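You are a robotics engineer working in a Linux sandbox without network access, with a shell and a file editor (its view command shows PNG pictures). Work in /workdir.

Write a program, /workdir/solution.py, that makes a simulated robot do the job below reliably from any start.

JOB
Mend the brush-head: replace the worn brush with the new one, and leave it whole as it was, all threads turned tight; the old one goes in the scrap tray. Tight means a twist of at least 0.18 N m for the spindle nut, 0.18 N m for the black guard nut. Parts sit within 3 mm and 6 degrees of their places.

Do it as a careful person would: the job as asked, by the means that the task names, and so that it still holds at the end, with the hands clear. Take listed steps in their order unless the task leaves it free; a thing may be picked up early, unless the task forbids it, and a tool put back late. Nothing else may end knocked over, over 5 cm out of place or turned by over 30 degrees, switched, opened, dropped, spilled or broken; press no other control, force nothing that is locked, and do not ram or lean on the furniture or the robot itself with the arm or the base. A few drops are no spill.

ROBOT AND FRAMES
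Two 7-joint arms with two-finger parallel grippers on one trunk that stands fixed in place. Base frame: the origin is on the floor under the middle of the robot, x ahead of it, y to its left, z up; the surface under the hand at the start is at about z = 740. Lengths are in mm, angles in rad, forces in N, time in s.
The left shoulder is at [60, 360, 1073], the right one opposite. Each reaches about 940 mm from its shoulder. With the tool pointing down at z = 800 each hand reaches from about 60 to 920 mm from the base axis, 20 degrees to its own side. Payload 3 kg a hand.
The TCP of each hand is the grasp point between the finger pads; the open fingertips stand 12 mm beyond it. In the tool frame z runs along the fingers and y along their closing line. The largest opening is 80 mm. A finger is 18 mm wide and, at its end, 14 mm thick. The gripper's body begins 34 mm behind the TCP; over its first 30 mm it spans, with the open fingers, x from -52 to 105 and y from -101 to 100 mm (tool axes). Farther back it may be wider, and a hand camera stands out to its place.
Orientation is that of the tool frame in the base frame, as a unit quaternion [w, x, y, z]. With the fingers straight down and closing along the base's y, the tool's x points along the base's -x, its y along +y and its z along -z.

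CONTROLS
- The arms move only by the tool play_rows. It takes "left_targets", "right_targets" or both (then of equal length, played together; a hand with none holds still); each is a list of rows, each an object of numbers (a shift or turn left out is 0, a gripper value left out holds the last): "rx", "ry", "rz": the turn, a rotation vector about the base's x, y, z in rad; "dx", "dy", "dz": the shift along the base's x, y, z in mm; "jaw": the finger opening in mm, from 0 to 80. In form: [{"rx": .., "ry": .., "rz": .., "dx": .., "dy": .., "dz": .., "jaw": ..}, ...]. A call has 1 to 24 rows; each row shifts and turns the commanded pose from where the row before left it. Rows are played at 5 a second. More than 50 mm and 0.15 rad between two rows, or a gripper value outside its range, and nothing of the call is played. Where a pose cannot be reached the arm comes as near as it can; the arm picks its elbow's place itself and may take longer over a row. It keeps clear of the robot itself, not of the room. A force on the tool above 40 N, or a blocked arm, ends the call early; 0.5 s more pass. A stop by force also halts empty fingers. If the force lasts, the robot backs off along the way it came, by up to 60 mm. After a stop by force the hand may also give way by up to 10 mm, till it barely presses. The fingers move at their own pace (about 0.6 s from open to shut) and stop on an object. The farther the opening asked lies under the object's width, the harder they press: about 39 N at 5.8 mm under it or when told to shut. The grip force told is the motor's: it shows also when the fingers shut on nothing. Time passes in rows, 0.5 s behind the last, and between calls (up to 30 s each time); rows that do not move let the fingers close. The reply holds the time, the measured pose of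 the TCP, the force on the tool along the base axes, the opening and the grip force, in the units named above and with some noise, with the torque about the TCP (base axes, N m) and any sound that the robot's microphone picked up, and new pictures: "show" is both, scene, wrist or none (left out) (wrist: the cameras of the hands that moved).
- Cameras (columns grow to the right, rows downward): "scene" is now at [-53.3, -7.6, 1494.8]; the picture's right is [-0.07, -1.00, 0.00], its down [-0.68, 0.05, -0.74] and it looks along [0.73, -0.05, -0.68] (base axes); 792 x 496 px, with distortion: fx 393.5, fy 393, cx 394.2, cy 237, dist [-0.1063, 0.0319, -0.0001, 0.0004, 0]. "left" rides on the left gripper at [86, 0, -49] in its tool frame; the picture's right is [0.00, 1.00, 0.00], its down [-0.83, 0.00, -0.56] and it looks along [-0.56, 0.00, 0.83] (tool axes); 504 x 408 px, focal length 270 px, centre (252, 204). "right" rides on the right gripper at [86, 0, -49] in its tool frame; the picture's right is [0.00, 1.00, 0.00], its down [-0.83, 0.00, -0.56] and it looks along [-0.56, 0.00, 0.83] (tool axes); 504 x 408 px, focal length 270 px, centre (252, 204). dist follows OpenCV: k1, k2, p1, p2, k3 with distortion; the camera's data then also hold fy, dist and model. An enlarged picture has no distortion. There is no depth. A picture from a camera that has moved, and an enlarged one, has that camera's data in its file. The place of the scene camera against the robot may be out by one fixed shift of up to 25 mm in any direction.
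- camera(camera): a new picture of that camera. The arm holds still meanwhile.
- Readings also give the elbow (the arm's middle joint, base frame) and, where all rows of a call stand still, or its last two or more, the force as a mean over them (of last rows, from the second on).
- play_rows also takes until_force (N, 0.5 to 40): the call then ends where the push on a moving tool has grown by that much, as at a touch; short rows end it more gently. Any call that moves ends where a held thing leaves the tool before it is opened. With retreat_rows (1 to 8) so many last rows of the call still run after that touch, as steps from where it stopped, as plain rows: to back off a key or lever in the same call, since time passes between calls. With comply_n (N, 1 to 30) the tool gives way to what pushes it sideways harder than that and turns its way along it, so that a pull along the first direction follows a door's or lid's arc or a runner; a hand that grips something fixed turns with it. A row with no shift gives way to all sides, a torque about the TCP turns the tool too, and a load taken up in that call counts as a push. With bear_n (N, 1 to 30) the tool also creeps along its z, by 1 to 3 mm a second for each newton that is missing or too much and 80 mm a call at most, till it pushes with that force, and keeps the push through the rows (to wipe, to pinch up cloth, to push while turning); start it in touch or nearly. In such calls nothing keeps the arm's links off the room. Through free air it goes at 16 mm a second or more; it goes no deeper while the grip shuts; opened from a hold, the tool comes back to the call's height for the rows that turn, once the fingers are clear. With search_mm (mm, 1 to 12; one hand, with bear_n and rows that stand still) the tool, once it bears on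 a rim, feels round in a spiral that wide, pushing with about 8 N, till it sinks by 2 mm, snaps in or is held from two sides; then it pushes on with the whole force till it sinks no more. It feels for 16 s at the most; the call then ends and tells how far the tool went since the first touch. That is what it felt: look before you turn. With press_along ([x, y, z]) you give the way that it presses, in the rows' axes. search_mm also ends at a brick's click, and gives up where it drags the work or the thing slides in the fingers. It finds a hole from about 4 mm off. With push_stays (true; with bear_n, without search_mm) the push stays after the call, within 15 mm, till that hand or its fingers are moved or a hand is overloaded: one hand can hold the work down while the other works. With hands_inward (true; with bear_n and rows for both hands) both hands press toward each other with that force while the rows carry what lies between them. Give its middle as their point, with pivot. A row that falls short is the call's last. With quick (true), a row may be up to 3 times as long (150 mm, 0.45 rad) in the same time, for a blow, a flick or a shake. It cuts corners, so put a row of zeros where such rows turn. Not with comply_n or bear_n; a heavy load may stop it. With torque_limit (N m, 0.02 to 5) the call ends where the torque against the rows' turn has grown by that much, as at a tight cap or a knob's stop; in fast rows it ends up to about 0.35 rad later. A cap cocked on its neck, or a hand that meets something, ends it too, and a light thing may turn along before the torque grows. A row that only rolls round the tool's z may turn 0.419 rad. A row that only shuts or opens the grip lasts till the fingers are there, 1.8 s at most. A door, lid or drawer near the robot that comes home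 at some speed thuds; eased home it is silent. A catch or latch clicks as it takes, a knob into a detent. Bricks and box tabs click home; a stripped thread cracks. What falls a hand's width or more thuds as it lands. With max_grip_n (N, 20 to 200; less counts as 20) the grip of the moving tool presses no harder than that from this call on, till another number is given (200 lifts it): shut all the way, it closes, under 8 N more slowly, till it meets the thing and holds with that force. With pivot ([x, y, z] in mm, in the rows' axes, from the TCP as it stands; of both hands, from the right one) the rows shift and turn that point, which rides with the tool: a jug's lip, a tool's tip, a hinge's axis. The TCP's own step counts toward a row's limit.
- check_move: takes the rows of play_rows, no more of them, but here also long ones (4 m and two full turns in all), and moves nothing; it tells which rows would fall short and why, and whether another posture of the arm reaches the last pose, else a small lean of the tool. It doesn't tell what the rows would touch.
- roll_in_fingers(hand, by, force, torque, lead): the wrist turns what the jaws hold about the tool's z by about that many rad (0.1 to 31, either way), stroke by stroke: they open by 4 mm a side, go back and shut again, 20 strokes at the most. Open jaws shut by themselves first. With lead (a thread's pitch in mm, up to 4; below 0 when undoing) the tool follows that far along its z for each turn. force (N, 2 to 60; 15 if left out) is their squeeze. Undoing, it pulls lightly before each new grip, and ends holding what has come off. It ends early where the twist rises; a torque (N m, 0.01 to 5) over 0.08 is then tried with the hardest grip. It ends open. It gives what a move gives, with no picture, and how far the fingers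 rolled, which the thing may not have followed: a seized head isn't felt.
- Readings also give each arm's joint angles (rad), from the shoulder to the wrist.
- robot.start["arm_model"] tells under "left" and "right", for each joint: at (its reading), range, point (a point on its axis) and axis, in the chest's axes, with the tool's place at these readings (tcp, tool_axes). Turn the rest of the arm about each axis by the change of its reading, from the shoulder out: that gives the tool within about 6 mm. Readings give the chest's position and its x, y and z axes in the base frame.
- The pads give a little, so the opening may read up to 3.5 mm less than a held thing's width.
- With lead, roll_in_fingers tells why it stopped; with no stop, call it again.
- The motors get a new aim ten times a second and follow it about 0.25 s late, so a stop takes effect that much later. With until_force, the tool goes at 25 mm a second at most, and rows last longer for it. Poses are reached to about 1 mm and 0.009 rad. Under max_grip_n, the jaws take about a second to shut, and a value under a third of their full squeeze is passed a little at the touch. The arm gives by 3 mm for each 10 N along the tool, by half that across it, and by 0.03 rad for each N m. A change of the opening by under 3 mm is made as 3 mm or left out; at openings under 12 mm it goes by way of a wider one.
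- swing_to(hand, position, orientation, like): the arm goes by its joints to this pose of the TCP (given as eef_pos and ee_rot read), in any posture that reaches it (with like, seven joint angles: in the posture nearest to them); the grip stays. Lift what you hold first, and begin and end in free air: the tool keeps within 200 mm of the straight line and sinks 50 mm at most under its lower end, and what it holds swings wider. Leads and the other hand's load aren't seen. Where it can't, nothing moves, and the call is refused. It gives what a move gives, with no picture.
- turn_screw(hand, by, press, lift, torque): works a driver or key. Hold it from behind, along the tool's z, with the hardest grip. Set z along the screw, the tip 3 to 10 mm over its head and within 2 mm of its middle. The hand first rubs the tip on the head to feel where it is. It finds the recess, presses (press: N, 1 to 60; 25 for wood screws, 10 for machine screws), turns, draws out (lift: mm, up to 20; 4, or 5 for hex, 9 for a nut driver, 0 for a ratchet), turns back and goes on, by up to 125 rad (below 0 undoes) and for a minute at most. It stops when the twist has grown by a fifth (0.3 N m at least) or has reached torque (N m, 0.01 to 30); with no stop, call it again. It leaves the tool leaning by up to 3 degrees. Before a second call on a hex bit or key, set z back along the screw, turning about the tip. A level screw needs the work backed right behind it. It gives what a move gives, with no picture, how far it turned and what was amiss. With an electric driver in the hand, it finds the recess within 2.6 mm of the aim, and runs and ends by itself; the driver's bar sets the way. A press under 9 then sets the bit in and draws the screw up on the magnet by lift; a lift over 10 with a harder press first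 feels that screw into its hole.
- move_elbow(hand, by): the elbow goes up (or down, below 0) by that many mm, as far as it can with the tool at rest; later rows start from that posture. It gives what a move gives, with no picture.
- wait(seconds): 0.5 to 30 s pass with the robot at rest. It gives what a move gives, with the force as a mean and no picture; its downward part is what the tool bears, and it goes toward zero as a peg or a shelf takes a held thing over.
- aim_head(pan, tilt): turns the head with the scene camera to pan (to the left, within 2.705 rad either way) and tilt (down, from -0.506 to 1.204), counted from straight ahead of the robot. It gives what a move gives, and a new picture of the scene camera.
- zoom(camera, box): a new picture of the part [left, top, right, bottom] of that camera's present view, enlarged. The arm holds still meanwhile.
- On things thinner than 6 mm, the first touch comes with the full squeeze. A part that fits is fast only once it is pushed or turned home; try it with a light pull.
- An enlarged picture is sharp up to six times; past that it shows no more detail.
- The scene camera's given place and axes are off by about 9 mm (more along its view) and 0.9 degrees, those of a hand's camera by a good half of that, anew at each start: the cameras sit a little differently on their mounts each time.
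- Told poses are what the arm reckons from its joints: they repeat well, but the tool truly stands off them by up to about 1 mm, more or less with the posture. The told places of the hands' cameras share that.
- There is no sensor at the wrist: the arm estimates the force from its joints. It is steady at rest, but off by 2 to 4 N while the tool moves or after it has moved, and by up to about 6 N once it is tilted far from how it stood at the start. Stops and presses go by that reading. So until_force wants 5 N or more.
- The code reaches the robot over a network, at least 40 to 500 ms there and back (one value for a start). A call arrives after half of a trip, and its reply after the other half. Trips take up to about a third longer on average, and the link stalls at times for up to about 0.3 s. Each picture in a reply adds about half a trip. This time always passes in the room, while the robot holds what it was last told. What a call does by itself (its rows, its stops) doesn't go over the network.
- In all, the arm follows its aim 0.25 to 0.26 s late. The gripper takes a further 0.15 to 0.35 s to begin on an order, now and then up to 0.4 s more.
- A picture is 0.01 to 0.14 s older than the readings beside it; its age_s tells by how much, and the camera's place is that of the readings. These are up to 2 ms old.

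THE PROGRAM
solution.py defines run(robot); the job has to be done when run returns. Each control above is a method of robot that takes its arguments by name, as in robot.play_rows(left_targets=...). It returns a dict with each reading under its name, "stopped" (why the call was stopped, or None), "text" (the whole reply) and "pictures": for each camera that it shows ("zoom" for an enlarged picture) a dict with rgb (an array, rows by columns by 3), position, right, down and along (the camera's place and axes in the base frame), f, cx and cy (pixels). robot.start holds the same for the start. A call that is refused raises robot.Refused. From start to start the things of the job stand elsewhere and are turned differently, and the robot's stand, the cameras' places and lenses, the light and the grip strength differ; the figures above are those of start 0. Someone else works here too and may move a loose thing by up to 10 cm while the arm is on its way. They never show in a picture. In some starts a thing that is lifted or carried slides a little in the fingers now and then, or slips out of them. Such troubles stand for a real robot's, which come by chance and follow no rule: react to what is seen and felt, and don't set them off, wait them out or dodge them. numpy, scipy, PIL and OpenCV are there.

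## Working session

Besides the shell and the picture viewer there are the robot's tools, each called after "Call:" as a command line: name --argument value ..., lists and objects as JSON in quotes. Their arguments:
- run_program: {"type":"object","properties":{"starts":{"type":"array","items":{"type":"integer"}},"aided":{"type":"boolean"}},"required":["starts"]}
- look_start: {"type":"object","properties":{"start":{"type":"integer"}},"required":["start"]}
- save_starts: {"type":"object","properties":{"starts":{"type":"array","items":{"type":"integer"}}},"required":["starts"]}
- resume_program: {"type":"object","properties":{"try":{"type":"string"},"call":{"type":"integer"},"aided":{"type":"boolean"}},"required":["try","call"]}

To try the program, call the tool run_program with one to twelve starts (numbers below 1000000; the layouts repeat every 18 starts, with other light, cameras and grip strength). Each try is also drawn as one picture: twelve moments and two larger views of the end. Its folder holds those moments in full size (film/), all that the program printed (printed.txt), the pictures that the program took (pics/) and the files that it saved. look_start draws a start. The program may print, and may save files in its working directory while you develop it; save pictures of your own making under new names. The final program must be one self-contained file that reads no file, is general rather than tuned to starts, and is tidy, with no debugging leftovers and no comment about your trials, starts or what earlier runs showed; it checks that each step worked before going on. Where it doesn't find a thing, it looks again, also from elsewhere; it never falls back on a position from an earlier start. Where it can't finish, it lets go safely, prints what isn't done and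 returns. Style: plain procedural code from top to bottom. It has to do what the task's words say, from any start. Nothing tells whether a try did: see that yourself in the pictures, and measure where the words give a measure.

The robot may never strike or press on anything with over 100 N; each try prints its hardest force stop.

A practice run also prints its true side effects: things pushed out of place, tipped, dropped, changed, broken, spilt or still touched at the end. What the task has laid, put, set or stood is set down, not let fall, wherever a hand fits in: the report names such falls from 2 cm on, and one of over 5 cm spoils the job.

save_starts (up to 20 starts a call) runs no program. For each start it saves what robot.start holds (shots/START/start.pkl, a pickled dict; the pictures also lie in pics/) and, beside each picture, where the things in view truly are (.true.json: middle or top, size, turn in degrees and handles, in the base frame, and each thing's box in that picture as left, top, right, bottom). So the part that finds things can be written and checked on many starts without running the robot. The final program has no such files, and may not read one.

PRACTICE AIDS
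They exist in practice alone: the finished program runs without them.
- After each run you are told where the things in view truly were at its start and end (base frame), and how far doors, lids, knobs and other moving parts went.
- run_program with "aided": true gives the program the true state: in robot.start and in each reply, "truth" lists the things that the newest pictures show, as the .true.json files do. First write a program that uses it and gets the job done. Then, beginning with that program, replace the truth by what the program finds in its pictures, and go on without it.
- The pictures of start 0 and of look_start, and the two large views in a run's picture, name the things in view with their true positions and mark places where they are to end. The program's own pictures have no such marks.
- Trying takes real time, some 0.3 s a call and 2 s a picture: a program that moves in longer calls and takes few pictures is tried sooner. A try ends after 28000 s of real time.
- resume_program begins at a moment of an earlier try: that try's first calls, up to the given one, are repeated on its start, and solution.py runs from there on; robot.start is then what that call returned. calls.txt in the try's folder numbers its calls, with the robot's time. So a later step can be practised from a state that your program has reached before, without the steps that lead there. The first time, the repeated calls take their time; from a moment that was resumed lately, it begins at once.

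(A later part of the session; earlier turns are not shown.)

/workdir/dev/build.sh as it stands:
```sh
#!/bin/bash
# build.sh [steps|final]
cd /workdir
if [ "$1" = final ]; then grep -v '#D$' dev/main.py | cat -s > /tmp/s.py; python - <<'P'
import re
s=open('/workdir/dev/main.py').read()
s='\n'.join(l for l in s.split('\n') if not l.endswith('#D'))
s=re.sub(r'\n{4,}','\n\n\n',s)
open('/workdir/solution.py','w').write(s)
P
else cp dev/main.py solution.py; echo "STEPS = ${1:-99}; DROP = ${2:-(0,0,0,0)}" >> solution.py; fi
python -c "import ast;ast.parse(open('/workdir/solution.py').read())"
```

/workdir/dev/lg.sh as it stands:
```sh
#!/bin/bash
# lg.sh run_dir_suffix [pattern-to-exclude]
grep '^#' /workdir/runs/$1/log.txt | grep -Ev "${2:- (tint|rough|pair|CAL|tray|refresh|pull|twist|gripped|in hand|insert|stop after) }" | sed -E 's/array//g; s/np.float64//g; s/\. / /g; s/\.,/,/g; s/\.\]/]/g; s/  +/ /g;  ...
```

Call:
run_program --starts '[212,213,214,215,216,217,218,219,220,221,222,227]' --aided false

```text
start 212: the program ran to its end; ended at 1073 s after 591 calls; force stops 0; side effects: none; picture: runs/023_start212/film.png
truly, at the start (base frame, mm): new brush middle [726.0, 122.0, 766.0], turned -169.0 degrees; green brush middle [652.0, -46.0, 840.0], turned -93.0 degrees; steel flange middle [652.0, -46.0, 859.0], turned -93.0 degrees; brush guard middle [652.0, -46.0, 891.0], turned -93.0 degrees; spindle nut middle [652.0, -46.0, 872.0], turned -93.0 degrees; black guard nut middle [656.0, 31.0, 897.0], turned -93.0 degrees; black guard nut middle [648.0, -124.0, 897.0], turned -93.0 degrees; worn brush middle [652.0, -46.0, 800.0], turned -93.0 degrees; scrap tray top [712.0, -330.0, 756.0], turned -93.0 degrees; scrap tray middle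 [712.0, -330.0, 764.0], turned -93.0 degrees; polisher gearbox middle [652.0, -46.0, 826.0], turned -93.0 degrees
truly, at the end (base frame, mm): new brush middle [653.0, -47.0, 800.0], turned 141.0 degrees; blue spacer middle [653.0, -47.0, 820.0], turned -75.0 degrees; green brush middle [653.0, -47.0, 840.0], turned -93.0 degrees; steel flange middle [652.0, -47.0, 859.0], turned -1.0 degrees; brush guard middle [653.0, -48.0, 891.0], turned -94.0 degrees; spindle nut middle [653.0, -47.0, 872.0], turned -20.0 degrees; black guard nut middle [657.0, 31.0, 897.0], turned 54.0 degrees; black guard nut middle [649.0, -125.0, 897.0], turned -122.0 degrees; worn brush middle [708.0, -325.0, 770.0], turned -115.0 degrees; scrap tray top [713.0, -330.0, 756.0], turned -93.0 degrees
The spindle nut is tight: 0.50 N m after 6.06 turns.
The right nut is tight: 0.47 N m after 6.08 turns.
The left nut is tight: 0.40 N m after 6.05 turns.
The brush-head is mended.

start 213: the program ran to its end; ended at 1093 s after 569 calls; force stops 0; side effects: none; picture: runs/023_start213/film.png
truly, at the start (base frame, mm): new brush middle [820.0, 252.0, 766.0], turned 123.0 degrees; green brush middle [710.0, 29.0, 840.0], turned -97.0 degrees; steel flange middle [710.0, 29.0, 859.0], turned -97.0 degrees; brush guard middle [710.0, 29.0, 891.0], turned -97.0 degrees; spindle nut middle [710.0, 29.0, 872.0], turned -97.0 degrees; black guard nut middle [720.0, 107.0, 897.0], turned -97.0 degrees; black guard nut middle [700.0, -48.0, 897.0], turned -97.0 degrees; worn brush middle [710.0, 29.0, 800.0], turned -97.0 degrees; scrap tray top [750.0, -258.0, 756.0], turned -97.0 degrees; scrap tray middle [750.0, -258.0, 764.0], turned -97.0 degrees; polisher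 gearbox middle [710.0, 29.0, 826.0], turned -97.0 degrees
truly, at the end (base frame, mm): new brush middle [709.0, 30.0, 800.0], turned 103.0 degrees; green brush middle [709.0, 30.0, 840.0], turned -97.0 degrees; steel flange middle [710.0, 30.0, 859.0], turned 173.0 degrees; brush guard middle [709.0, 29.0, 891.0], turned -98.0 degrees; spindle nut middle [709.0, 30.0, 872.0], turned 57.0 degrees; black guard nut middle [719.0, 107.0, 897.0], turned 162.0 degrees; black guard nut middle [700.0, -48.0, 897.0], turned -22.0 degrees; worn brush middle [743.0, -253.0, 770.0], turned -109.0 degrees; scrap tray top [750.0, -257.0, 756.0], turned -97.0 degrees
The spindle nut is tight: 0.37 N m after 6.06 turns.
The right nut is tight: 0.43 N m after 6.03 turns.
The left nut is tight: 0.45 N m after 6.04 turns.
The brush-head is mended.

start 214: the program ran to its end; ended at 1266 s after 647 calls; force stops 0; side effects: none; picture: runs/023_start214/film.png
truly, at the start (base frame, mm): new brush middle [755.0, 279.0, 766.0], turned -123.0 degrees; green brush middle [706.0, -27.0, 840.0], turned -96.0 degrees; steel flange middle [706.0, -27.0, 859.0], turned -96.0 degrees; brush guard middle [706.0, -27.0, 891.0], turned -96.0 degrees; spindle nut middle [706.0, -27.0, 872.0], turned -96.0 degrees; black guard nut middle [714.0, 51.0, 897.0], turned -96.0 degrees; black guard nut middle [698.0, -105.0, 897.0], turned -96.0 degrees; worn brush middle [706.0, -27.0, 800.0], turned -96.0 degrees; scrap tray top [752.0, -313.0, 756.0], turned -96.0 degrees; scrap tray middle [752.0, -313.0, 764.0], turned -96.0 degrees; polisher gearbox middle [706.0, -27.0, 826.0], turned -96.0 degrees
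truly, at the end (base frame, mm): new brush middle [707.0, -27.0, 800.0], turned -145.0 degrees; green brush middle [707.0, -27.0, 840.0], turned -96.0 degrees; steel flange middle [707.0, -27.0, 859.0], turned -6.0 degrees; brush guard middle [708.0, -27.0, 891.0], turned -96.0 degrees; spindle nut middle [707.0, -27.0, 872.0], turned 66.0 degrees; black guard nut middle [715.0, 50.0, 897.0], turned 65.0 degrees; black guard nut middle [699.0, -105.0, 897.0], turned -110.0 degrees; worn brush middle [747.0, -307.0, 770.0], turned -114.0 degrees; scrap tray top [753.0, -313.0, 756.0], turned -96.0 degrees
Setback: the spindle nut slipped out of the fingers.
Setback: the spindle nut has shifted in the fingers.
The spindle nut is tight: 0.53 N m after 6.07 turns.
The right nut is tight: 0.35 N m after 6.04 turns.
The left nut is tight: 0.53 N m after 6.04 turns.
The brush-head is mended.

start 215: the program ran to its end; ended at 1074 s after 570 calls; force stops 0; side effects: none; picture: runs/023_start215/film.png
truly, at the start (base frame, mm): new brush middle [731.0, 111.0, 766.0], turned 128.0 degrees; green brush middle [651.0, -61.0, 840.0], turned -97.0 degrees; steel flange middle [651.0, -61.0, 859.0], turned -97.0 degrees; brush guard middle [651.0, -61.0, 891.0], turned -97.0 degrees; spindle nut middle [651.0, -61.0, 872.0], turned -97.0 degrees; black guard nut middle [662.0, 16.0, 897.0], turned -97.0 degrees; black guard nut middle [641.0, -138.0, 897.0], turned -97.0 degrees; worn brush middle [651.0, -61.0, 800.0], turned -97.0 degrees; scrap tray top [690.0, -348.0, 756.0], turned -97.0 degrees; scrap tray middle [690.0, -348.0, 764.0], turned -97.0 degrees; polisher gearbox middle [651.0, -61.0, 826.0], turned -97.0 degrees; polisher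 kit board middle [656.0, -62.0, 751.0], turned -97.0 degrees
truly, at the end (base frame, mm): new brush middle [652.0, -62.0, 800.0], turned 106.0 degrees; green brush middle [652.0, -62.0, 840.0], turned -98.0 degrees; steel flange middle [652.0, -63.0, 859.0], turned -10.0 degrees; brush guard middle [652.0, -63.0, 891.0], turned -98.0 degrees; black guard nut middle [662.0, 15.0, 897.0], turned 42.0 degrees; black guard nut middle [642.0, -140.0, 897.0], turned -33.0 degrees; worn brush middle [684.0, -345.0, 770.0], turned -116.0 degrees; scrap tray top [690.0, -349.0, 756.0], turned -97.0 degrees; scrap tray middle [690.0, -349.0, 764.0], turned -97.0 degrees
The spindle nut is tight: 0.38 N m after 6.03 turns.
The right nut is tight: 0.42 N m after 6.07 turns.
The left nut is tight: 0.43 N m after 6.07 turns.
The brush-head is mended.

start 216: the program ran to its end; ended at 1175 s after 602 calls; force stops 0; side effects: none; picture: runs/023_start216/film.png
truly, at the start (base frame, mm): new brush middle [684.0, 192.0, 766.0], turned 155.0 degrees; green brush middle [659.0, -37.0, 840.0], turned -93.0 degrees; steel flange middle [659.0, -37.0, 859.0], turned -93.0 degrees; brush guard middle [659.0, -37.0, 891.0], turned -93.0 degrees; spindle nut middle [659.0, -37.0, 872.0], turned -93.0 degrees; black guard nut middle [663.0, 41.0, 897.0], turned -93.0 degrees; black guard nut middle [654.0, -115.0, 897.0], turned -93.0 degrees; worn brush middle [659.0, -37.0, 800.0], turned -93.0 degrees; scrap tray top [718.0, -321.0, 756.0], turned -93.0 degrees; scrap tray middle [718.0, -321.0, 764.0], turned -93.0 degrees; brush-head leaflet middle [932.0, 188.0, 873.0], turned -93.0 degrees; polisher gearbox middle [659.0, -37.0, 826.0], turned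 -93.0 degrees; polisher kit board middle [664.0, -37.0, 751.0], turned -93.0 degrees
truly, at the end (base frame, mm): new brush middle [659.0, -36.0, 800.0], turned 145.0 degrees; green brush middle [659.0, -36.0, 840.0], turned -93.0 degrees; steel flange middle [659.0, -36.0, 859.0], turned -4.0 degrees; brush guard middle [660.0, -36.0, 891.0], turned -93.0 degrees; spindle nut middle [659.0, -37.0, 872.0], turned 64.0 degrees; black guard nut middle [663.0, 41.0, 897.0], turned 57.0 degrees; black guard nut middle [654.0, -114.0, 897.0], turned -129.0 degrees; worn brush middle [711.0, -315.0, 770.0], turned -114.0 degrees; scrap tray top [718.0, -320.0, 756.0], turned -93.0 degrees
Setback: the left nut slipped out of the fingers.
Setback: the spindle nut has shifted in the fingers.
The spindle nut is tight: 0.42 N m after 6.04 turns.
The right nut is tight: 0.60 N m after 6.08 turns.
The left nut is tight: 0.43 N m after 6.06 turns.
The brush-head is mended.

start 217: the program ran to its end; ended at 1073 s after 578 calls; force stops 0; side effects: none; picture: runs/023_start217/film.png
truly, at the start (base frame, mm): new brush middle [756.0, 250.0, 766.0], turned -7.0 degrees; green brush middle [762.0, 11.0, 840.0], turned -76.0 degrees; steel flange middle [762.0, 11.0, 859.0], turned -76.0 degrees; brush guard middle [762.0, 11.0, 891.0], turned -76.0 degrees; spindle nut middle [762.0, 11.0, 872.0], turned -76.0 degrees; black guard nut middle [743.0, 87.0, 897.0], turned -76.0 degrees; black guard nut middle [780.0, -65.0, 897.0], turned -76.0 degrees; worn brush middle [762.0, 11.0, 800.0], turned -76.0 degrees; scrap tray top [901.0, -243.0, 756.0], turned -76.0 degrees
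truly, at the end (base frame, mm): new brush middle [762.0, 12.0, 800.0], turned -12.0 degrees; green brush middle [763.0, 12.0, 840.0], turned -76.0 degrees; steel flange middle [763.0, 12.0, 859.0], turned -166.0 degrees; brush guard middle [763.0, 12.0, 891.0], turned -76.0 degrees; black guard nut middle [744.0, 87.0, 897.0], turned 61.0 degrees; black guard nut middle [781.0, -64.0, 897.0], turned -120.0 degrees; worn brush middle [897.0, -238.0, 770.0], turned -110.0 degrees; scrap tray top [902.0, -243.0, 756.0], turned -76.0 degrees
The spindle nut is tight: 0.54 N m after 6.08 turns.
The right nut is tight: 0.49 N m after 6.07 turns.
The left nut is tight: 0.40 N m after 6.05 turns.
The brush-head is mended.

start 218: the program ran to its end; ended at 1078 s after 562 calls; force stops 0; side effects: none; picture: runs/023_start218/film.png
truly, at the start (base frame, mm): new brush middle [630.0, 285.0, 766.0], turned 67.0 degrees; green brush middle [626.0, 10.0, 840.0], turned -89.0 degrees; steel flange middle [626.0, 10.0, 859.0], turned -89.0 degrees; brush guard middle [626.0, 10.0, 891.0], turned -89.0 degrees; spindle nut middle [626.0, 10.0, 872.0], turned -89.0 degrees; black guard nut middle [624.0, 88.0, 897.0], turned -89.0 degrees; black guard nut middle [628.0, -68.0, 897.0], turned -89.0 degrees; worn brush middle [626.0, 10.0, 800.0], turned -89.0 degrees; scrap tray top [708.0, -268.0, 756.0], turned -89.0 degrees; scrap tray middle [708.0, -268.0, 764.0], turned -89.0 degrees; brush-head leaflet middle [884.0, 262.0, 873.0], turned -89.0 degrees
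truly, at the end (base frame, mm): new brush middle [627.0, 9.0, 800.0], turned 48.0 degrees; green brush middle [626.0, 9.0, 840.0], turned -89.0 degrees; steel flange middle [626.0, 9.0, 859.0], turned -178.0 degrees; brush guard middle [626.0, 10.0, 891.0], turned -89.0 degrees; spindle nut middle [626.0, 9.0, 872.0], turned 52.0 degrees; black guard nut middle [624.0, 87.0, 897.0], turned 62.0 degrees; black guard nut middle [628.0, -69.0, 897.0], turned -117.0 degrees; worn brush middle [704.0, -265.0, 770.0], turned -109.0 degrees; scrap tray top [709.0, -269.0, 756.0], turned -89.0 degrees
The spindle nut is tight: 0.51 N m after 6.07 turns.
The right nut is tight: 0.47 N m after 6.08 turns.
The left nut is tight: 0.43 N m after 6.05 turns.
The brush-head is mended.

start 219: the program ran to its end; ended at 1272 s after 687 calls; force stops 0; side effects: none; picture: runs/023_start219/film.png
truly, at the start (base frame, mm): new brush middle [728.0, 309.0, 766.0], turned -54.0 degrees; green brush middle [721.0, 73.0, 840.0], turned -77.0 degrees; steel flange middle [721.0, 73.0, 859.0], turned -77.0 degrees; brush guard middle [721.0, 73.0, 891.0], turned -77.0 degrees; black guard nut middle [703.0, 149.0, 897.0], turned -77.0 degrees; black guard nut middle [739.0, -3.0, 897.0], turned -77.0 degrees; worn brush middle [721.0, 73.0, 800.0], turned -77.0 degrees; scrap tray top [859.0, -182.0, 756.0], turned -77.0 degrees
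truly, at the end (base frame, mm): new brush middle [723.0, 72.0, 800.0], turned -56.0 degrees; green brush middle [723.0, 72.0, 840.0], turned -77.0 degrees; steel flange middle [723.0, 72.0, 859.0], turned -166.0 degrees; brush guard middle [722.0, 73.0, 891.0], turned -77.0 degrees; spindle nut middle [722.0, 72.0, 872.0], turned 60.0 degrees; black guard nut middle [704.0, 148.0, 897.0], turned 68.0 degrees; black guard nut middle [741.0, -4.0, 897.0], turned -109.0 degrees; worn brush middle [856.0, -180.0, 770.0], turned -105.0 degrees; scrap tray top [860.0, -183.0, 756.0], turned -77.0 degrees
Setback: the spindle nut slipped out of the fingers.
The spindle nut is tight: 0.54 N m after 6.07 turns.
Setback: the right nut slipped out of the fingers.
The right nut is tight: 0.47 N m after 6.05 turns.
The left nut is tight: 0.47 N m after 6.06 turns.
The brush-head is mended.

start 220: the program ran to its end; ended at 1159 s after 554 calls; force stops 0; side effects: none; picture: runs/023_start220/film.png
truly, at the start (base frame, mm): new brush middle [762.0, 113.0, 766.0], turned 149.0 degrees; green brush middle [691.0, -112.0, 840.0], turned -100.0 degrees; steel flange middle [691.0, -112.0, 859.0], turned -100.0 degrees; brush guard middle [691.0, -112.0, 891.0], turned -100.0 degrees; spindle nut middle [691.0, -112.0, 872.0], turned -100.0 degrees; black guard nut middle [704.0, -35.0, 897.0], turned -100.0 degrees; black guard nut middle [678.0, -189.0, 897.0], turned -100.0 degrees; worn brush middle [691.0, -112.0, 800.0], turned -100.0 degrees; scrap tray top [718.0, -400.0, 756.0], turned -100.0 degrees; scrap tray middle [718.0, -400.0, 764.0], turned -100.0 degrees; polisher gearbox middle [691.0, -112.0, 826.0], turned -100.0 degrees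; polisher kit board middle [696.0, -113.0, 751.0], turned -100.0 degrees; brush-head leaflet middle [1000.0, 87.0, 873.0], turned -99.0 degrees
truly, at the end (base frame, mm): new brush middle [692.0, -112.0, 800.0], turned 138.0 degrees; green brush middle [692.0, -111.0, 840.0], turned -100.0 degrees; steel flange middle [692.0, -111.0, 859.0], turned 0.0 degrees; brush guard middle [692.0, -110.0, 891.0], turned -100.0 degrees; spindle nut middle [692.0, -111.0, 872.0], turned -29.0 degrees; black guard nut middle [705.0, -34.0, 897.0], turned -112.0 degrees; black guard nut middle [679.0, -188.0, 897.0], turned -123.0 degrees; worn brush middle [712.0, -394.0, 770.0], turned -121.0 degrees; scrap tray top [719.0, -400.0, 756.0], turned -100.0 degrees; scrap tray middle [719.0, -400.0, 764.0], turned -100.0 degrees
The spindle nut is tight: 0.44 N m after 6.07 turns.
The right nut is tight: 0.47 N m after 6.06 turns.
The left nut is tight: 0.36 N m after 6.05 turns.
The brush-head is mended.

start 221: the program ran to its end; ended at 1103 s after 552 calls; force stops 0; side effects: none; picture: runs/023_start221/film.png
truly, at the start (base frame, mm): new brush middle [764.0, 274.0, 766.0], turned -69.0 degrees; green brush middle [663.0, -16.0, 840.0], turned -98.0 degrees; steel flange middle [663.0, -16.0, 859.0], turned -98.0 degrees; brush guard middle [663.0, -16.0, 891.0], turned -98.0 degrees; black guard nut middle [674.0, 61.0, 897.0], turned -98.0 degrees; black guard nut middle [653.0, -93.0, 897.0], turned -98.0 degrees; worn brush middle [663.0, -16.0, 800.0], turned -98.0 degrees; scrap tray top [700.0, -303.0, 756.0], turned -98.0 degrees; scrap tray middle [700.0, -303.0, 764.0], turned -98.0 degrees; polisher gearbox middle [663.0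, -16.0, 826.0], turned -98.0 degrees
truly, at the end (base frame, mm): new brush middle [663.0, -15.0, 800.0], turned -89.0 degrees; green brush middle [663.0, -15.0, 840.0], turned -98.0 degrees; steel flange middle [663.0, -16.0, 859.0], turned -9.0 degrees; brush guard middle [663.0, -15.0, 891.0], turned -98.0 degrees; black guard nut middle [673.0, 62.0, 897.0], turned 64.0 degrees; black guard nut middle [652.0, -93.0, 897.0], turned -23.0 degrees; worn brush middle [694.0, -298.0, 770.0], turned -112.0 degrees; scrap tray top [700.0, -303.0, 756.0], turned -98.0 degrees
The spindle nut is tight: 0.40 N m after 6.03 turns.
The right nut is tight: 0.41 N m after 6.05 turns.
The left nut is tight: 0.56 N m after 6.05 turns.
The brush-head is mended.

start 222: the program ran to its end; ended at 1339 s after 727 calls; force stops 0; side effects: none; picture: runs/023_start222/film.png
truly, at the start (base frame, mm): new brush middle [756.0, 295.0, 766.0], turned -142.0 degrees; green brush middle [686.0, -15.0, 840.0], turned -97.0 degrees; steel flange middle [686.0, -15.0, 859.0], turned -97.0 degrees; brush guard middle [686.0, -15.0, 891.0], turned -97.0 degrees; spindle nut middle [686.0, -15.0, 872.0], turned -97.0 degrees; black guard nut middle [695.0, 62.0, 897.0], turned -97.0 degrees; black guard nut middle [676.0, -93.0, 897.0], turned -97.0 degrees; worn brush middle [686.0, -15.0, 800.0], turned -97.0 degrees; scrap tray top [726.0, -302.0, 756.0], turned -97.0 degrees; polisher gearbox middle [686.0, -15.0, 826.0], turned -97.0 degrees; polisher kit board middle [691.0, -16.0, 751.0], turned -97.0 degrees; scrap tray middle [726.0, -302.0, 764.0], turned -97.0 degrees
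truly, at the end (base frame, mm): new brush middle [686.0, -16.0, 800.0], turned -162.0 degrees; green brush middle [686.0, -16.0, 840.0], turned -97.0 degrees; steel flange middle [686.0, -16.0, 859.0], turned -7.0 degrees; brush guard middle [686.0, -17.0, 891.0], turned 84.0 degrees; spindle nut middle [686.0, -16.0, 872.0], turned -7.0 degrees; black guard nut middle [695.0, 62.0, 897.0], turned -68.0 degrees; black guard nut middle [676.0, -93.0, 897.0], turned 71.0 degrees; worn brush middle [720.0, -298.0, 770.0], turned -113.0 degrees; scrap tray top [726.0, -303.0, 756.0], turned -97.0 degrees
Setback: the guard slipped out of the fingers.
The spindle nut is tight: 0.37 N m after 6.02 turns.
Setback: the right nut does not go over its shaft.
The right nut is tight: 0.38 N m after 6.04 turns.
The left nut is tight: 0.40 N m after 6.01 turns.
The brush-head is mended.

start 227: the program ran to its end; ended at 1356 s after 730 calls; force stops 0; side effects: none; picture: runs/023_start227/film.png
truly, at the start (base frame, mm): new brush middle [758.0, 248.0, 766.0], turned -128.0 degrees; green brush middle [783.0, 45.0, 840.0], turned -78.0 degrees; steel flange middle [783.0, 45.0, 859.0], turned -78.0 degrees; brush guard middle [783.0, 45.0, 891.0], turned -78.0 degrees; spindle nut middle [783.0, 45.0, 872.0], turned -78.0 degrees; black guard nut middle [766.0, 121.0, 897.0], turned -78.0 degrees; black guard nut middle [799.0, -31.0, 897.0], turned -78.0 degrees; worn brush middle [783.0, 45.0, 800.0], turned -78.0 degrees; scrap tray top [916.0, -212.0, 756.0], turned -78.0 degrees; polisher gearbox middle [783.0, 45.0, 826.0], turned -78.0 degrees; polisher kit board middle [787.0, 46.0, 751.0], turned -78.0 degrees
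truly, at the end (base frame, mm): new brush middle [784.0, 44.0, 800.0], turned -130.0 degrees; green brush middle [784.0, 44.0, 840.0], turned -78.0 degrees; steel flange middle [784.0, 44.0, 859.0], turned -168.0 degrees; brush guard middle [783.0, 44.0, 891.0], turned -78.0 degrees; spindle nut middle [783.0, 44.0, 872.0], turned 63.0 degrees; black guard nut middle [766.0, 121.0, 897.0], turned -21.0 degrees; black guard nut middle [800.0, -32.0, 897.0], turned -21.0 degrees; worn brush middle [909.0, -209.0, 770.0], turned -108.0 degrees; scrap tray top [917.0, -213.0, 756.0], turned -78.0 degrees
Setback: the spindle nut slipped out of the fingers.
The spindle nut is tight: 0.56 N m after 6.06 turns.
The right nut is tight: 0.43 N m after 6.07 turns.
Setback: the left nut has shifted in the fingers.
The left nut is tight: 0.49 N m after 6.06 turns.
The brush-head is mended.
```

```bash
cd /workdir; cp dev/main.py dev/main_v2b.py; dev/build.sh final; cp solution.py keep/solution_v2b.py; dev/lg.sh 023_start222 | awk '/take_off guard/{f=1} /take_off spindle/{f=0} f' | cut -c1-220
```

```text
[294|160] ===== take_off guard
[308|168] best of 27 0 right [0 -280 13] [83 -0 0] room 8.0 merit 8.0
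[311|170] elbow [0.12 0.73 0.49 1.47 -0.38 1.03 -0.74] [0.23 0.66 0.35 1.46 -0.25 1.07 -0.81] None
[316|173] SETBACK the guard slipped out of the fingers
[324|176] suspects guard [([-62, -248, 16]), ([65, -242, 16]), ([-34, -247, 16]), ([11, -245, 16])] 
[331|184] FIT guard 0.57 [-0.3 -245.3 10.6] tilt 179.0 [(137, 1), (139, 180), (137, 1), (140, 180), (137, 1), (141, 179), (137, 1), (141, 180), (136, 0)] True [442.7 15.2 750.6] 
[347|192] FIT guard 0.59 [-0.3 -245.3 10.7] tilt 179.0 [(146, 0), (152, 179), (147, 0), (152, 179), (146, 1), (152, 179), (145, 1), (153, 179), (148, 1)] True [442.7 15.1 750.7] 
[347|193] best of 58 0 left [-40.17 -247.25 20.42] [-94 -22 -0] room 8.0 merit -1.2
[365|197] rescue guard 47.6 48 [0.8 0.57 -0.56] 
[366|199] best of 38 0 left [-181.79 -133.96 134.39] [-167 90 0] room 8.0 merit 7.3
[381|203] set down guard [0.18 -0.38 0.36] 
[392|207] suspects guard [([-171, -196, 16]), ([-70, -16, 16]), ([-217, -48, 16]), ([-94, -56, 70])] 
[399|215] FIT guard 0.5 [-195.7 -118.4 14.7] tilt 0.0 [(180, 1), (76, 179), (172, 1), (183, 0), (99, 180), (182, 0), (99, 180), (182, 1), (100, 180)] True [591.8 194.2 754.7] 
[415|223] FIT guard 0.61 [-195.5 -118.1 14.6] tilt 1.0 [(214, 1), (141, 178), (225, 0), (225, 1), (143, 178), (225, 1), (143, 178), (225, 1), (140, 176)] True [592.1 193.9 754.6] 
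[415|224] best of 80 0 left [-195.47 -118.09 25 ] [-170 0 -0] room 8.0 merit 4.2
[431|228] rescue guard 47.9 48 [-0.1 0.81 0.56] 
[432|230] best of 27 0 left [0 -280 13] [-97 -0 0] room 8.0 merit 8.0
[441|233] set down guard [-0.03 -0.01 0.56] 
[444|236] spot guard 0.53 [-0.29 -0.1 0 ] [0.13 -280.28 6 ] -96.6 [407.94 18.81 746.04]
```

View /workdir/runs/023_start222/film.png

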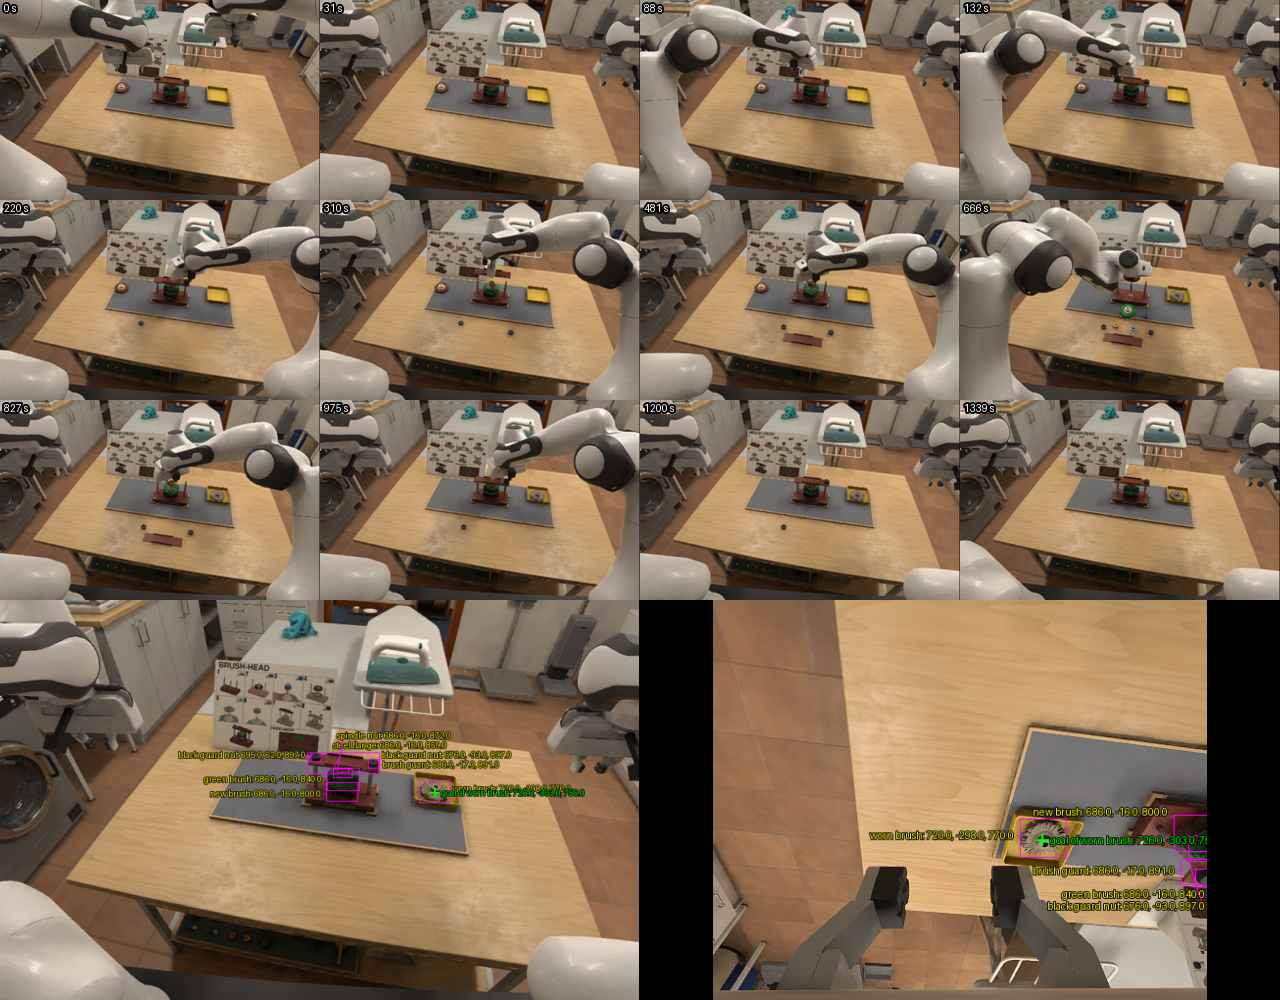

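```bash
cd /workdir; cat > dev/marg.py <<'EOF'
import re,glob,numpy as np,collections
R=collections.defaultdict(list)
for d in sorted(glob.glob('/workdir/runs/02[0-9]_*')):
    try: L=open(d+'/log.txt').read().split('\n')
    except: continue
    for l in L:
        m=re.search(r'\|(\d+)\] FIT (.*?) (-?\d\.\d+) \[(.*?)\] tilt (\S+) (\[.*?\]) (True|False)(.*)',l)
        if m and float(m.group(3))>0.24:
            f=eval(m.group(6)); up=max([a for a,t in f if t<45] or [0]); dn=max([a for a,t in f if t>135] or [0]); sd=max([a for a,t in f if 45<=t<=135] or [0])
            tr=re.findall(r't(\d+\.?\d*)',m.group(8))
            R[m.group(2).replace('left ','').replace('right ','')].append(f"{d[14:17]}_{d[23:]}:{m.group(1)} h{float(m.group(4).split()[2]):.0f} t{float(m.group(5)):.0f} {up}/{dn}"+(f"/{sd}" if sd>0 else '')+(f" T{'|'.join(str(round(float(x))) for x in tr)}" if tr else ''))
for k,v in R.items():
    if k!='new brush': print(k,'\n  ','; '.join(v))
    else: print(k,'\n  ','; '.join(' '.join(x.split()[2:]) for x in v))
EOF
python dev/marg.py
```

```text
new brush 
   t4 63/21 T0; t3 62/19 T0; t3 64/18 T0; t4 65/20 T0; t0 115/43 T0; t1 118/46 T0; t0 110/42 T0; t1 56/24 T0; t0 56/24 T0; t1 114/44 T0; t0 97/35 T0; t0 109/44 T0; t0 116/45 T0; t0 118/48 T0; t1 118/48 T0; t0 111/49 T0; t0 70/32 T0; t0 70/29 T0; t1 109/40 T0; t0 122/50 T0; t0 122/48 T0; t0 119/45 T0; t0 117/50 T0; t1 107/45 T0; t1 93/33 T0; t0 110/44; t0 78/30; t0 118/50; t0 113/46; t1 115/46; t0 117/50; t0 103/41; t0 108/43; t0 100/39; t0 112/41; t0 113/48; t0 113/48; t1 109/44; t0 117/47; t0 116/51; t0 67/29; t0 76/31; t1 113/49; t1 115/48; t0 108/47; t0 117/50; t1 109/42; t1 118/46; t0 113/45; t1 117/51; t0 94/37
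nut 
   020_1:116 h7 t176 49/81/6 T180|0; 020_1:171 h7 t176 49/80 T180|0; 020_1:179 h7 t178 45/73 T180|0; 020_1:200 h7 t176 47/83/10 T180|0; 020_1:208 h7 t177 46/78/10 T180|0; 020_1:232 h29 t110 3/0/16 T90|0; 020_1:271 h29 t20 14/11/7 T90|0; 020_1:445 h20 t3 45/10/6 T0|0; 020_11:112 h20 t2 49/15 T0|0; 020_13:107 h20 t2 56/19 T0|0; 020_4:108 h8 t3 57/22 T0|0; 020_4:129 h7 t1 50/19/6 T0|0; 021_0:112 h7 t2 54/19 T0|0; 021_0:175 h8 t2 58/24/1 T0|0; 021_0:686 h7 t2 61/24/2 T0|0; 021_10:119 h7 t2 56/17 T0|0; 021_10:749 h18 t175 45/74/10 T180|0; 021_10:773 h25 t90 -3/0/40 T90|0; 021_10:795 h19 t3 47/11/7 T0|0; 021_11:116 h20 t2 58/19 T0|0; 021_14:113 h7 t4 57/19/1 T0|0; 021_2:622 h20 t1 49/16/1 T0|0; 021_3:145 h28 t16 11/9/8 T180|0; 021_3:277 h157 t1 53/11/1 T180|0; 021_3:346 h157 t3 52/12 T180|0; 021_3:381 h157 t2 51/11/4 T180|0; 021_3:573 h29 t24 15/7 T180|0; 021_3:614 h157 t2 48/10/2 T180|0; 021_3:696 h157 t2 51/11/2 T180|0; 021_3:798 h28 t5 12/9 T180|0; 021_3:832 h157 t3 46/12/3 T180|0; 021_3:939 h157 t3 51/12/1 T180|0; 021_3:1076 h30 t23 14/6 T180|0; 021_3:1143 h157 t2 52/11/2 T180|0; 021_3:1324 h30 t22 13/7 T180|0; 021_6:162 h8 t3 48/15/1 T0|0; 021_7:107 h19 t2 60/19/4 T0|0; 021_7:785 h7 t4 52/21/2 T0|0; 021_7:877 h7 t1 62/27/1 T0|0; 021_8:169 h8 t3 55/19/1 T0|0; 021_9:161 h7 t2 59/23/3 T0|0; 022_201:622 h8 t3 39/10; 022_204:163 h13 t88 0/-10/30; 022_204:188 h19 t3 54/18/9; 022_205:690 h7 t3 46/16/2; 022_205:721 h8 t2 49/18/2; 022_206:559 h8 t4 54/17; 022_211:470 h8 t3 54/18; 023_216:111 h8 t2 56/19/4; 023_219:567 h7 t4 47/14; 023_222:596 h7 t3 51/18/2; 023_227:670 h8 t5 39/11
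guard 
   021_0:217 h3 t1 241/147 T0; 021_0:225 h3 t0 251/155 T0; 021_12:180 h16 t164 103/132 T164; 021_12:189 h16 t164 141/178 T164; 021_12:227 h14 t1 204/108 T0; 021_12:237 h15 t0 240/148 T0; 021_12:289 h2 t0 193/100 T0; 021_12:297 h2 t0 230/137 T0; 021_12:386 h2 t0 184/103 T0; 021_12:394 h2 t0 232/135 T0; 021_12:417 h2 t1 179/93 T0; 021_12:425 h2 t0 235/139 T0; 021_12:445 h2 t1 181/103 T0; 021_12:453 h2 t1 227/136 T0; 021_12:503 h2 t0 185/97 T0; 021_12:511 h2 t1 239/141 T0; 021_12:602 h2 t1 182/99 T0; 021_12:610 h2 t0 238/139 T0; 021_14:484 h3 t1 229/137 T0; 021_14:492 h3 t0 249/159 T0; 021_2:179 h7 t102 -23/0/41 T0; 021_2:189 h-4 t102 0/0/48 T0; 021_2:197 h147 t1 180/81 T0; 021_2:205 h147 t0 198/89 T0; 021_7:194 h2 t1 227/119 T0; 021_7:202 h2 t1 260/150 T0; 021_7:222 h2 t0 226/125 T0; 021_7:230 h2 t1 248/145 T0; 021_7:255 h2 t0 226/132 T0; 021_7:263 h2 t1 246/151 T0; 021_9:184 h3 t1 235/148 T0; 021_9:194 h3 t2 226/149 T0; 022_202:182 h10 t11 206/119; 022_202:190 h11 t11 248/151; 022_202:500 h3 t1 232/141; 022_202:508 h3 t0 243/146; 022_204:601 h3 t0 241/149; 022_204:610 h3 t1 251/153; 022_208:451 h2 t0 231/136; 022_208:459 h3 t0 246/157; 023_222:184 h11 t179 137/141; 023_222:192 h11 t179 148/153; 023_222:215 h15 t0 183/100; 023_222:223 h15 t1 225/143
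flange 
   021_0:308 h6 t1 77/26 T0; 021_10:549 h6 t2 73/29 T0; 021_11:477 h6 t1 74/30 T0; 021_11:506 h18 t1 66/27 T0; 021_14:257 h6 t1 75/26 T0; 021_8:262 h6 t2 71/29 T0; 021_9:301 h6 t2 66/23 T0; 022_201:359 h6 t1 55/16; 022_202:396 h6 t2 70/26; 022_204:501 h6 t2 71/25
worn brush 
   021_0:356 h43 t175 -2/32 T178; 021_0:364 h42 t176 -1/31 T178; 021_0:382 h43 t175 0/33 T178; 021_0:401 h42 t177 -5/27 T178; 021_0:427 h26 t2 55/20 T0; 021_10:392 h26 t3 52/14 T1; 021_5:299 h39 t17 44/13 T19; 021_6:327 h61 t1 14/-2 T0; 021_6:336 h60 t1 18/-3 T0; 021_6:356 h60 t2 19/-5 T0; 021_6:364 h60 t0 21/-2 T0; 021_6:372 h61 t3 19/-2 T0; 021_6:401 h60 t1 12/-6 T0; 021_6:409 h60 t1 19/-3 T0; 021_6:430 h60 t2 18/-5 T0; 021_6:438 h60 t3 13/-4 T0; 021_6:496 h60 t1 27/-3 T0; 021_6:506 h60 t1 23/-3 T0; 021_7:417 h26 t3 58/15 T0; 021_8:395 h60 t1 20/-1 T0; 021_8:403 h60 t2 23/-3 T0; 021_9:380 h26 t2 54/17 T0; 021_9:404 h26 t3 59/17 T0; 021_9:429 h40 t16 40/12 T19
green brush 
   021_10:288 h99 t1 58/24 T0; 021_10:296 h99 t0 74/32 T0; 021_10:318 h99 t0 65/28 T0; 021_10:326 h100 t0 71/30 T0; 021_2:308 h26 t1 116/45 T0; 021_6:275 h26 t1 95/35 T0; 021_6:584 h26 t0 90/33 T0; 021_6:607 h26 t0 99/38 T0; 021_7:584 h26 t0 117/44 T0; 021_8:285 h14 t180 33/87 T180; 021_8:302 h14 t179 35/88 T180; 021_8:327 h26 t1 112/47 T0; 021_9:330 h100 t0 68/34 T0
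spacer 
   021_10:488 h18 t178 57/57 T0; 021_11:404 h74 t32 50/49 T31; 021_2:399 h18 t2 59/59 T0; 021_5:383 h18 t2 66/65 T0; 021_6:297 h19 t2 65/65 T0; 021_7:516 h18 t178 62/62 T0; 021_7:542 h18 t1 62/62 T0; 021_8:361 h80 t178 34/34/5 T0; 021_8:494 h13 t2 71/70 T0; 021_8:510 h13 t178 68/68 T0; 021_8:527 h13 t2 69/69 T0; 021_8:543 h13 t177 71/71 T0; 021_8:561 h13 t1 69/69 T0; 021_8:577 h13 t2 70/70 T0; 021_8:595 h13 t2 66/66 T0; 021_9:505 h80 t3 34/34 T0; 021_9:513 h80 t179 30/31/6 T0; 022_200:281 h18 t2 63/63; 022_202:304 h18 t1 59/58; 023_212:336 h19 t3 59/59; 023_214:336 h19 t178 66/67; 023_219:355 h18 t3 59/59
spindle nut 
   021_11:568 h139 t2 44/4 T0; 021_11:576 h139 t3 45/5 T0; 021_5:234 h7 t4 52/20 T0; 021_6:672 h7 t3 54/21 T0; 021_6:697 h8 t4 53/19 T0; 021_6:735 h7 t3 52/18 T0; 021_6:763 h139 t2 43/2 T0; 021_6:771 h139 t3 46/2/2 T0; 021_7:326 h139 t2 52/9/2 T0; 021_7:334 h139 t2 53/8 T0; 021_7:661 h139 t2 50/7 T0; 021_7:669 h139 t2 55/9 T0; 021_8:241 h8 t2 53/20 T0; 021_9:263 h19 t3 47/14/3 T0; 022_200:403 h7 t3 51/20; 022_205:403 h8 t3 54/22; 022_205:504 h8 t2 51/21; 023_214:412 h8 t3 54/21; 023_214:446 h8 t3 56/23; 023_216:394 h8 t3 56/23; 023_219:236 h139 t2 45/-2; 023_219:244 h139 t2 51/4; 023_227:439 h9 t2 50/20
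```

```bash
cd /workdir; grep -h "|179\] FIT\||189\] FIT" runs/021_start2/log.txt | cut -c1-260; grep -h "|232\] FIT\||271\] FIT" runs/020_start1/log.txt | cut -c1-240; grep -h " FIT " runs/021_start3/log.txt | sed -E 's/\[\(.*\)\]//' | cut -c1-100 | awk '$6>0.19' | head -30; echo; grep -h " FIT " runs/02[23]_*/log.txt | sed -E 's/\[\(.*\)\]//' | grep -E " (0\.[012][0-9]*|0\.3[0-5]?) \[" | cut -c1-120
```

```text
# [315|179] FIT guard 0.25 [-22.5 -39.9   7. ] tilt 102.0 [(-23, 7), (-11, 132), (35, 102), (35, 101), (8, 77), (41, 102), (-5, 73), (40, 102), (2, 71)] False [584.9  32.5 746.8] T[626.  10. 891.]y-89t0
# [332|189] FIT guard 0.26 [ 15.6 -39.7  -4.1] tilt 102.0 [(12, 73), (43, 102), (34, 104), (45, 102), (20, 70), (48, 102), (21, 70), (48, 102), (25, 70)] False [586.1  -5.5 735.7] T[626.  10. 891.]y-89t0
# [462|232] FIT left nut 0.31 [-191.1 -126.2   29.3] tilt 110.0 [(3, 37), (15, 117), (14, 85), (16, 110), (13, 63), (16, 110), (13, 63)] True [593.9 166.4 769.5] T[598. 168. 765.]y-78t90 T[780. -64. 897.]y-76t0
# [536|271] FIT left nut 0.35 [-235.3   54.7   29.4] tilt 20.0 [(14, 20), (11, 167), (7, 72), (14, 20), (7, 166), (14, 20), (7, 167)] False [758.9 252.6 769.6] T[598. 168. 765.]y-78t90 T[780. -64. 897.]y-76t0
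# [65|50] FIT new brush 0.64 [-228.    61.5   25.8] tilt 1.0  True [728.  309.2 766.1] T[728. 309. 7
# [252|145] FIT left nut 0.29 [-230.8   61.1   28.1] tilt 16.0  False [726.8 311.9 768.3] T[ 57. 102
# [500|277] FIT left nut 0.51 [ 78.   -0.1 157. ] tilt 1.0  False [739.5  -3.3 897.2] T[ 57. 102. 14
# [612|337] FIT left nut 0.22 [ 77.7   0.6 157.5] tilt 168.0  False [740.6  -2.2 897.8] T[ 57. 102. 
# [632|346] FIT left nut 0.52 [ 77.8  -0.5 156.9] tilt 3.0  False [739.1  -3.2 897.1] T[ 57. 102. 14
# [699|381] FIT left nut 0.5 [ 77.8  -0.2 157. ] tilt 2.0  False [739.4  -3.1 897.3] T[ 57. 102. 147
# [1061|573] FIT left nut 0.31 [-226.4   56.9   29.4] tilt 24.0  False [723.8 306.6 769.6] T[ 57. 10
# [1150|614] FIT left nut 0.5 [ 77.9  -0.2 157.3] tilt 2.0  False [739.4  -3.2 897.5] T[ 57. 102. 14
# [1178|631] FIT left nut 0.2 [ 62.6 -56.9  13.1] tilt 116.0  True [680.7  -1.4 753.3] T[ 57. 102. 1
# [1302|696] FIT left nut 0.51 [ 78.   -0.3 157. ] tilt 2.0  False [739.3  -3.3 897.3] T[ 57. 102. 1
# [1498|798] FIT left nut 0.3 [-228.5   61.1   27.7] tilt 5.0  False [727.3 309.6 767.9] T[ 57. 102.
# [1566|832] FIT left nut 0.48 [ 78.   -0.3 157. ] tilt 3.0  False [739.3  -3.3 897.3] T[ 57. 102. 1
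# [1758|939] FIT left nut 0.52 [ 78.2  -0.2 156.9] tilt 3.0  False [739.5  -3.5 897.1] T[ 57. 102. 1
# [1833|978] FIT left nut 0.2 [ 60.5 -56.3  12.6] tilt 114.0  True [680.8   0.7 752.9] T[ 57. 102. 1
# [2020|1076] FIT left nut 0.29 [-228.9   56.9   29.6] tilt 23.0  False [723.2 309.  769.9] T[ 57. 1
# [2134|1135] FIT left nut 0.2 [ 60.7 -57.3  14. ] tilt 116.0  True [679.9   0.4 754.2] T[ 57. 102. 
# [2150|1143] FIT left nut 0.5 [ 78.   -0.3 157.3] tilt 2.0  False [739.3  -3.3 897.5] T[ 57. 102. 1
# [2343|1237] FIT left nut 0.21 [ 65.7 -57.3  14.5] tilt 114.0  True [681.   -4.6 754.8] T[ 57. 102.
# [2513|1324] FIT left nut 0.32 [-230.3   65.4   29.9] tilt 22.0  False [731.1 312.4 770.2] T[ 57. 1

# [280|163] FIT right nut 0.32 [ 244.2 -217.7   13.4] tilt 88.0  True [ 440.5 -231.4  753.8] 
# [713|405] FIT flange 0.17 [ -0.6   4.  107.2] tilt 149.0  False [689.7 -15.  847.6] 
# [727|413] FIT flange 0.22 [  0.   -1.5 111.7] tilt 19.0  False [684.2 -14.9 852.2] 
# [740|421] FIT flange 0.18 [ -0.7   3.3 107.7] tilt 156.0  False [689.  -14.8 848.1] 
# [754|429] FIT flange 0.08 [ 8.2 43.4 14.1] tilt 106.0  False [727.7 -28.5 754.5] 
# [783|443] FIT flange 0.18 [  0.9  -8.  100.1] tilt 150.0  False [677.6 -15.1 840.6] 
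# [797|451] FIT flange 0.2 [ -0.1   3.3 107.5] tilt 154.0  False [689.  -15.4 848. ] 
# [816|460] FIT flange 0.09 [-48.8  39.4 165.3] tilt 126.0  True [730.6  29.  905.9] 
# [842|472] FIT flange 0.18 [ -0.7   3.1 107.1] tilt 154.0  False [688.9 -14.4 847.7] 
# [862|481] FIT flange 0.2 [ -1.   -4.2 109.1] tilt 151.0  False [681.6 -13.6 849.6] 
# [875|489] FIT flange 0.2 [ -0.5   3.2 108. ] tilt 157.0  False [688.9 -15.  848.5] 
```

```bash
cd /workdir; dev/lg.sh 022_start204 | awk '/put_on flange/{f=1} /put_on spindle/{f=0} f' | sed -E 's/\[\([-0-9]+, [0-9]+\).*\)\]//' | cut -c1-170
```

```text
[676|380] ===== put_on flange
[676|381] best of 27 0 right [47.18 -209.06 16 ] [83 0 -0] room 8.0 merit 6.3
[683|384] spot flange 0.61 [0.26 0.01 0 ] [47.14 -208.8 11 ] 0.0 [472.67 -36.76 751.46]
[701|394] SETBACK the flange slipped out of the fingers
[707|397] suspects flange [([-1, 15, 70]), ([-2, -11, 160]), ([-0, 41, 20]), ([-0, -6, 115])] 
[713|405] FIT flange 0.17 [-0.6 4 107.2] tilt 149.0  False [689.7 -15 847.6] 
[727|413] FIT flange 0.22 [0 -1.5 111.7] tilt 19.0  False [684.2 -14.9 852.2] 
[740|421] FIT flange 0.18 [-0.7 3.3 107.7] tilt 156.0  False [689 -14.8 848.1] 
[754|429] FIT flange 0.08 [8.2 43.4 14.1] tilt 106.0  False [727.7 -28.5 754.5] 
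[768|432] suspects flange [([22, -11, 70]), ([-9, 4, 115]), ([-38, 27, 160]), ([11, -14, 160])] 
[776|434] RESYNC [0.3 -1.87 0.24]
[779|437] RESYNC [-0.38 2.47 -0.16]
[783|443] FIT flange 0.18 [0.9 -8 100.1] tilt 150.0  False [677.6 -15.1 840.6] 
[797|451] FIT flange 0.2 [-0.1 3.3 107.5] tilt 154.0  False [689 -15.4 848 ] 
[816|460] FIT flange 0.09 [-48.8 39.4 165.3] tilt 126.0  True [730.6 29 905.9] 
[830|463] suspects flange [([-22, -13, 70]), ([40, 15, 160]), ([6, 5, 115]), ([-13, -6, 160])] 
[842|472] FIT flange 0.18 [-0.7 3.1 107.1] tilt 154.0  False [688.9 -14.4 847.7] 
[862|481] FIT flange 0.2 [-1 -4.2 109.1] tilt 151.0  False [681.6 -13.6 849.6] 
[875|489] FIT flange 0.2 [-0.5 3.2 108 ] tilt 157.0  False [688.9 -15 848.5] 
[884|491] elbow [-0.17 1.08 1.12 1.22 -0.94 1.37 -2.4 ] [0.23 0.77 0.35 1.28 -0.26 1.15 -1.65] None
[886|493] suspects flange [([29, -228, 20])] 
[892|501] FIT flange 0.55 [28.5 -225.6 6.2] tilt 2.0  True [458.2 -16.2 746.6] 
[892|502] best of 20 0 right [28.36 -225.53 16 ] [23 0 -0] room 8.0 merit 4.7
[903|505] spot flange 0.64 [-0.17 -0.11 0 ] [28.49 -225.68 11 ] 0.0 [458.17 -16.21 751.46]
[922|517] seated flange 0.48 [-0.03 0.06 0 ] 
```

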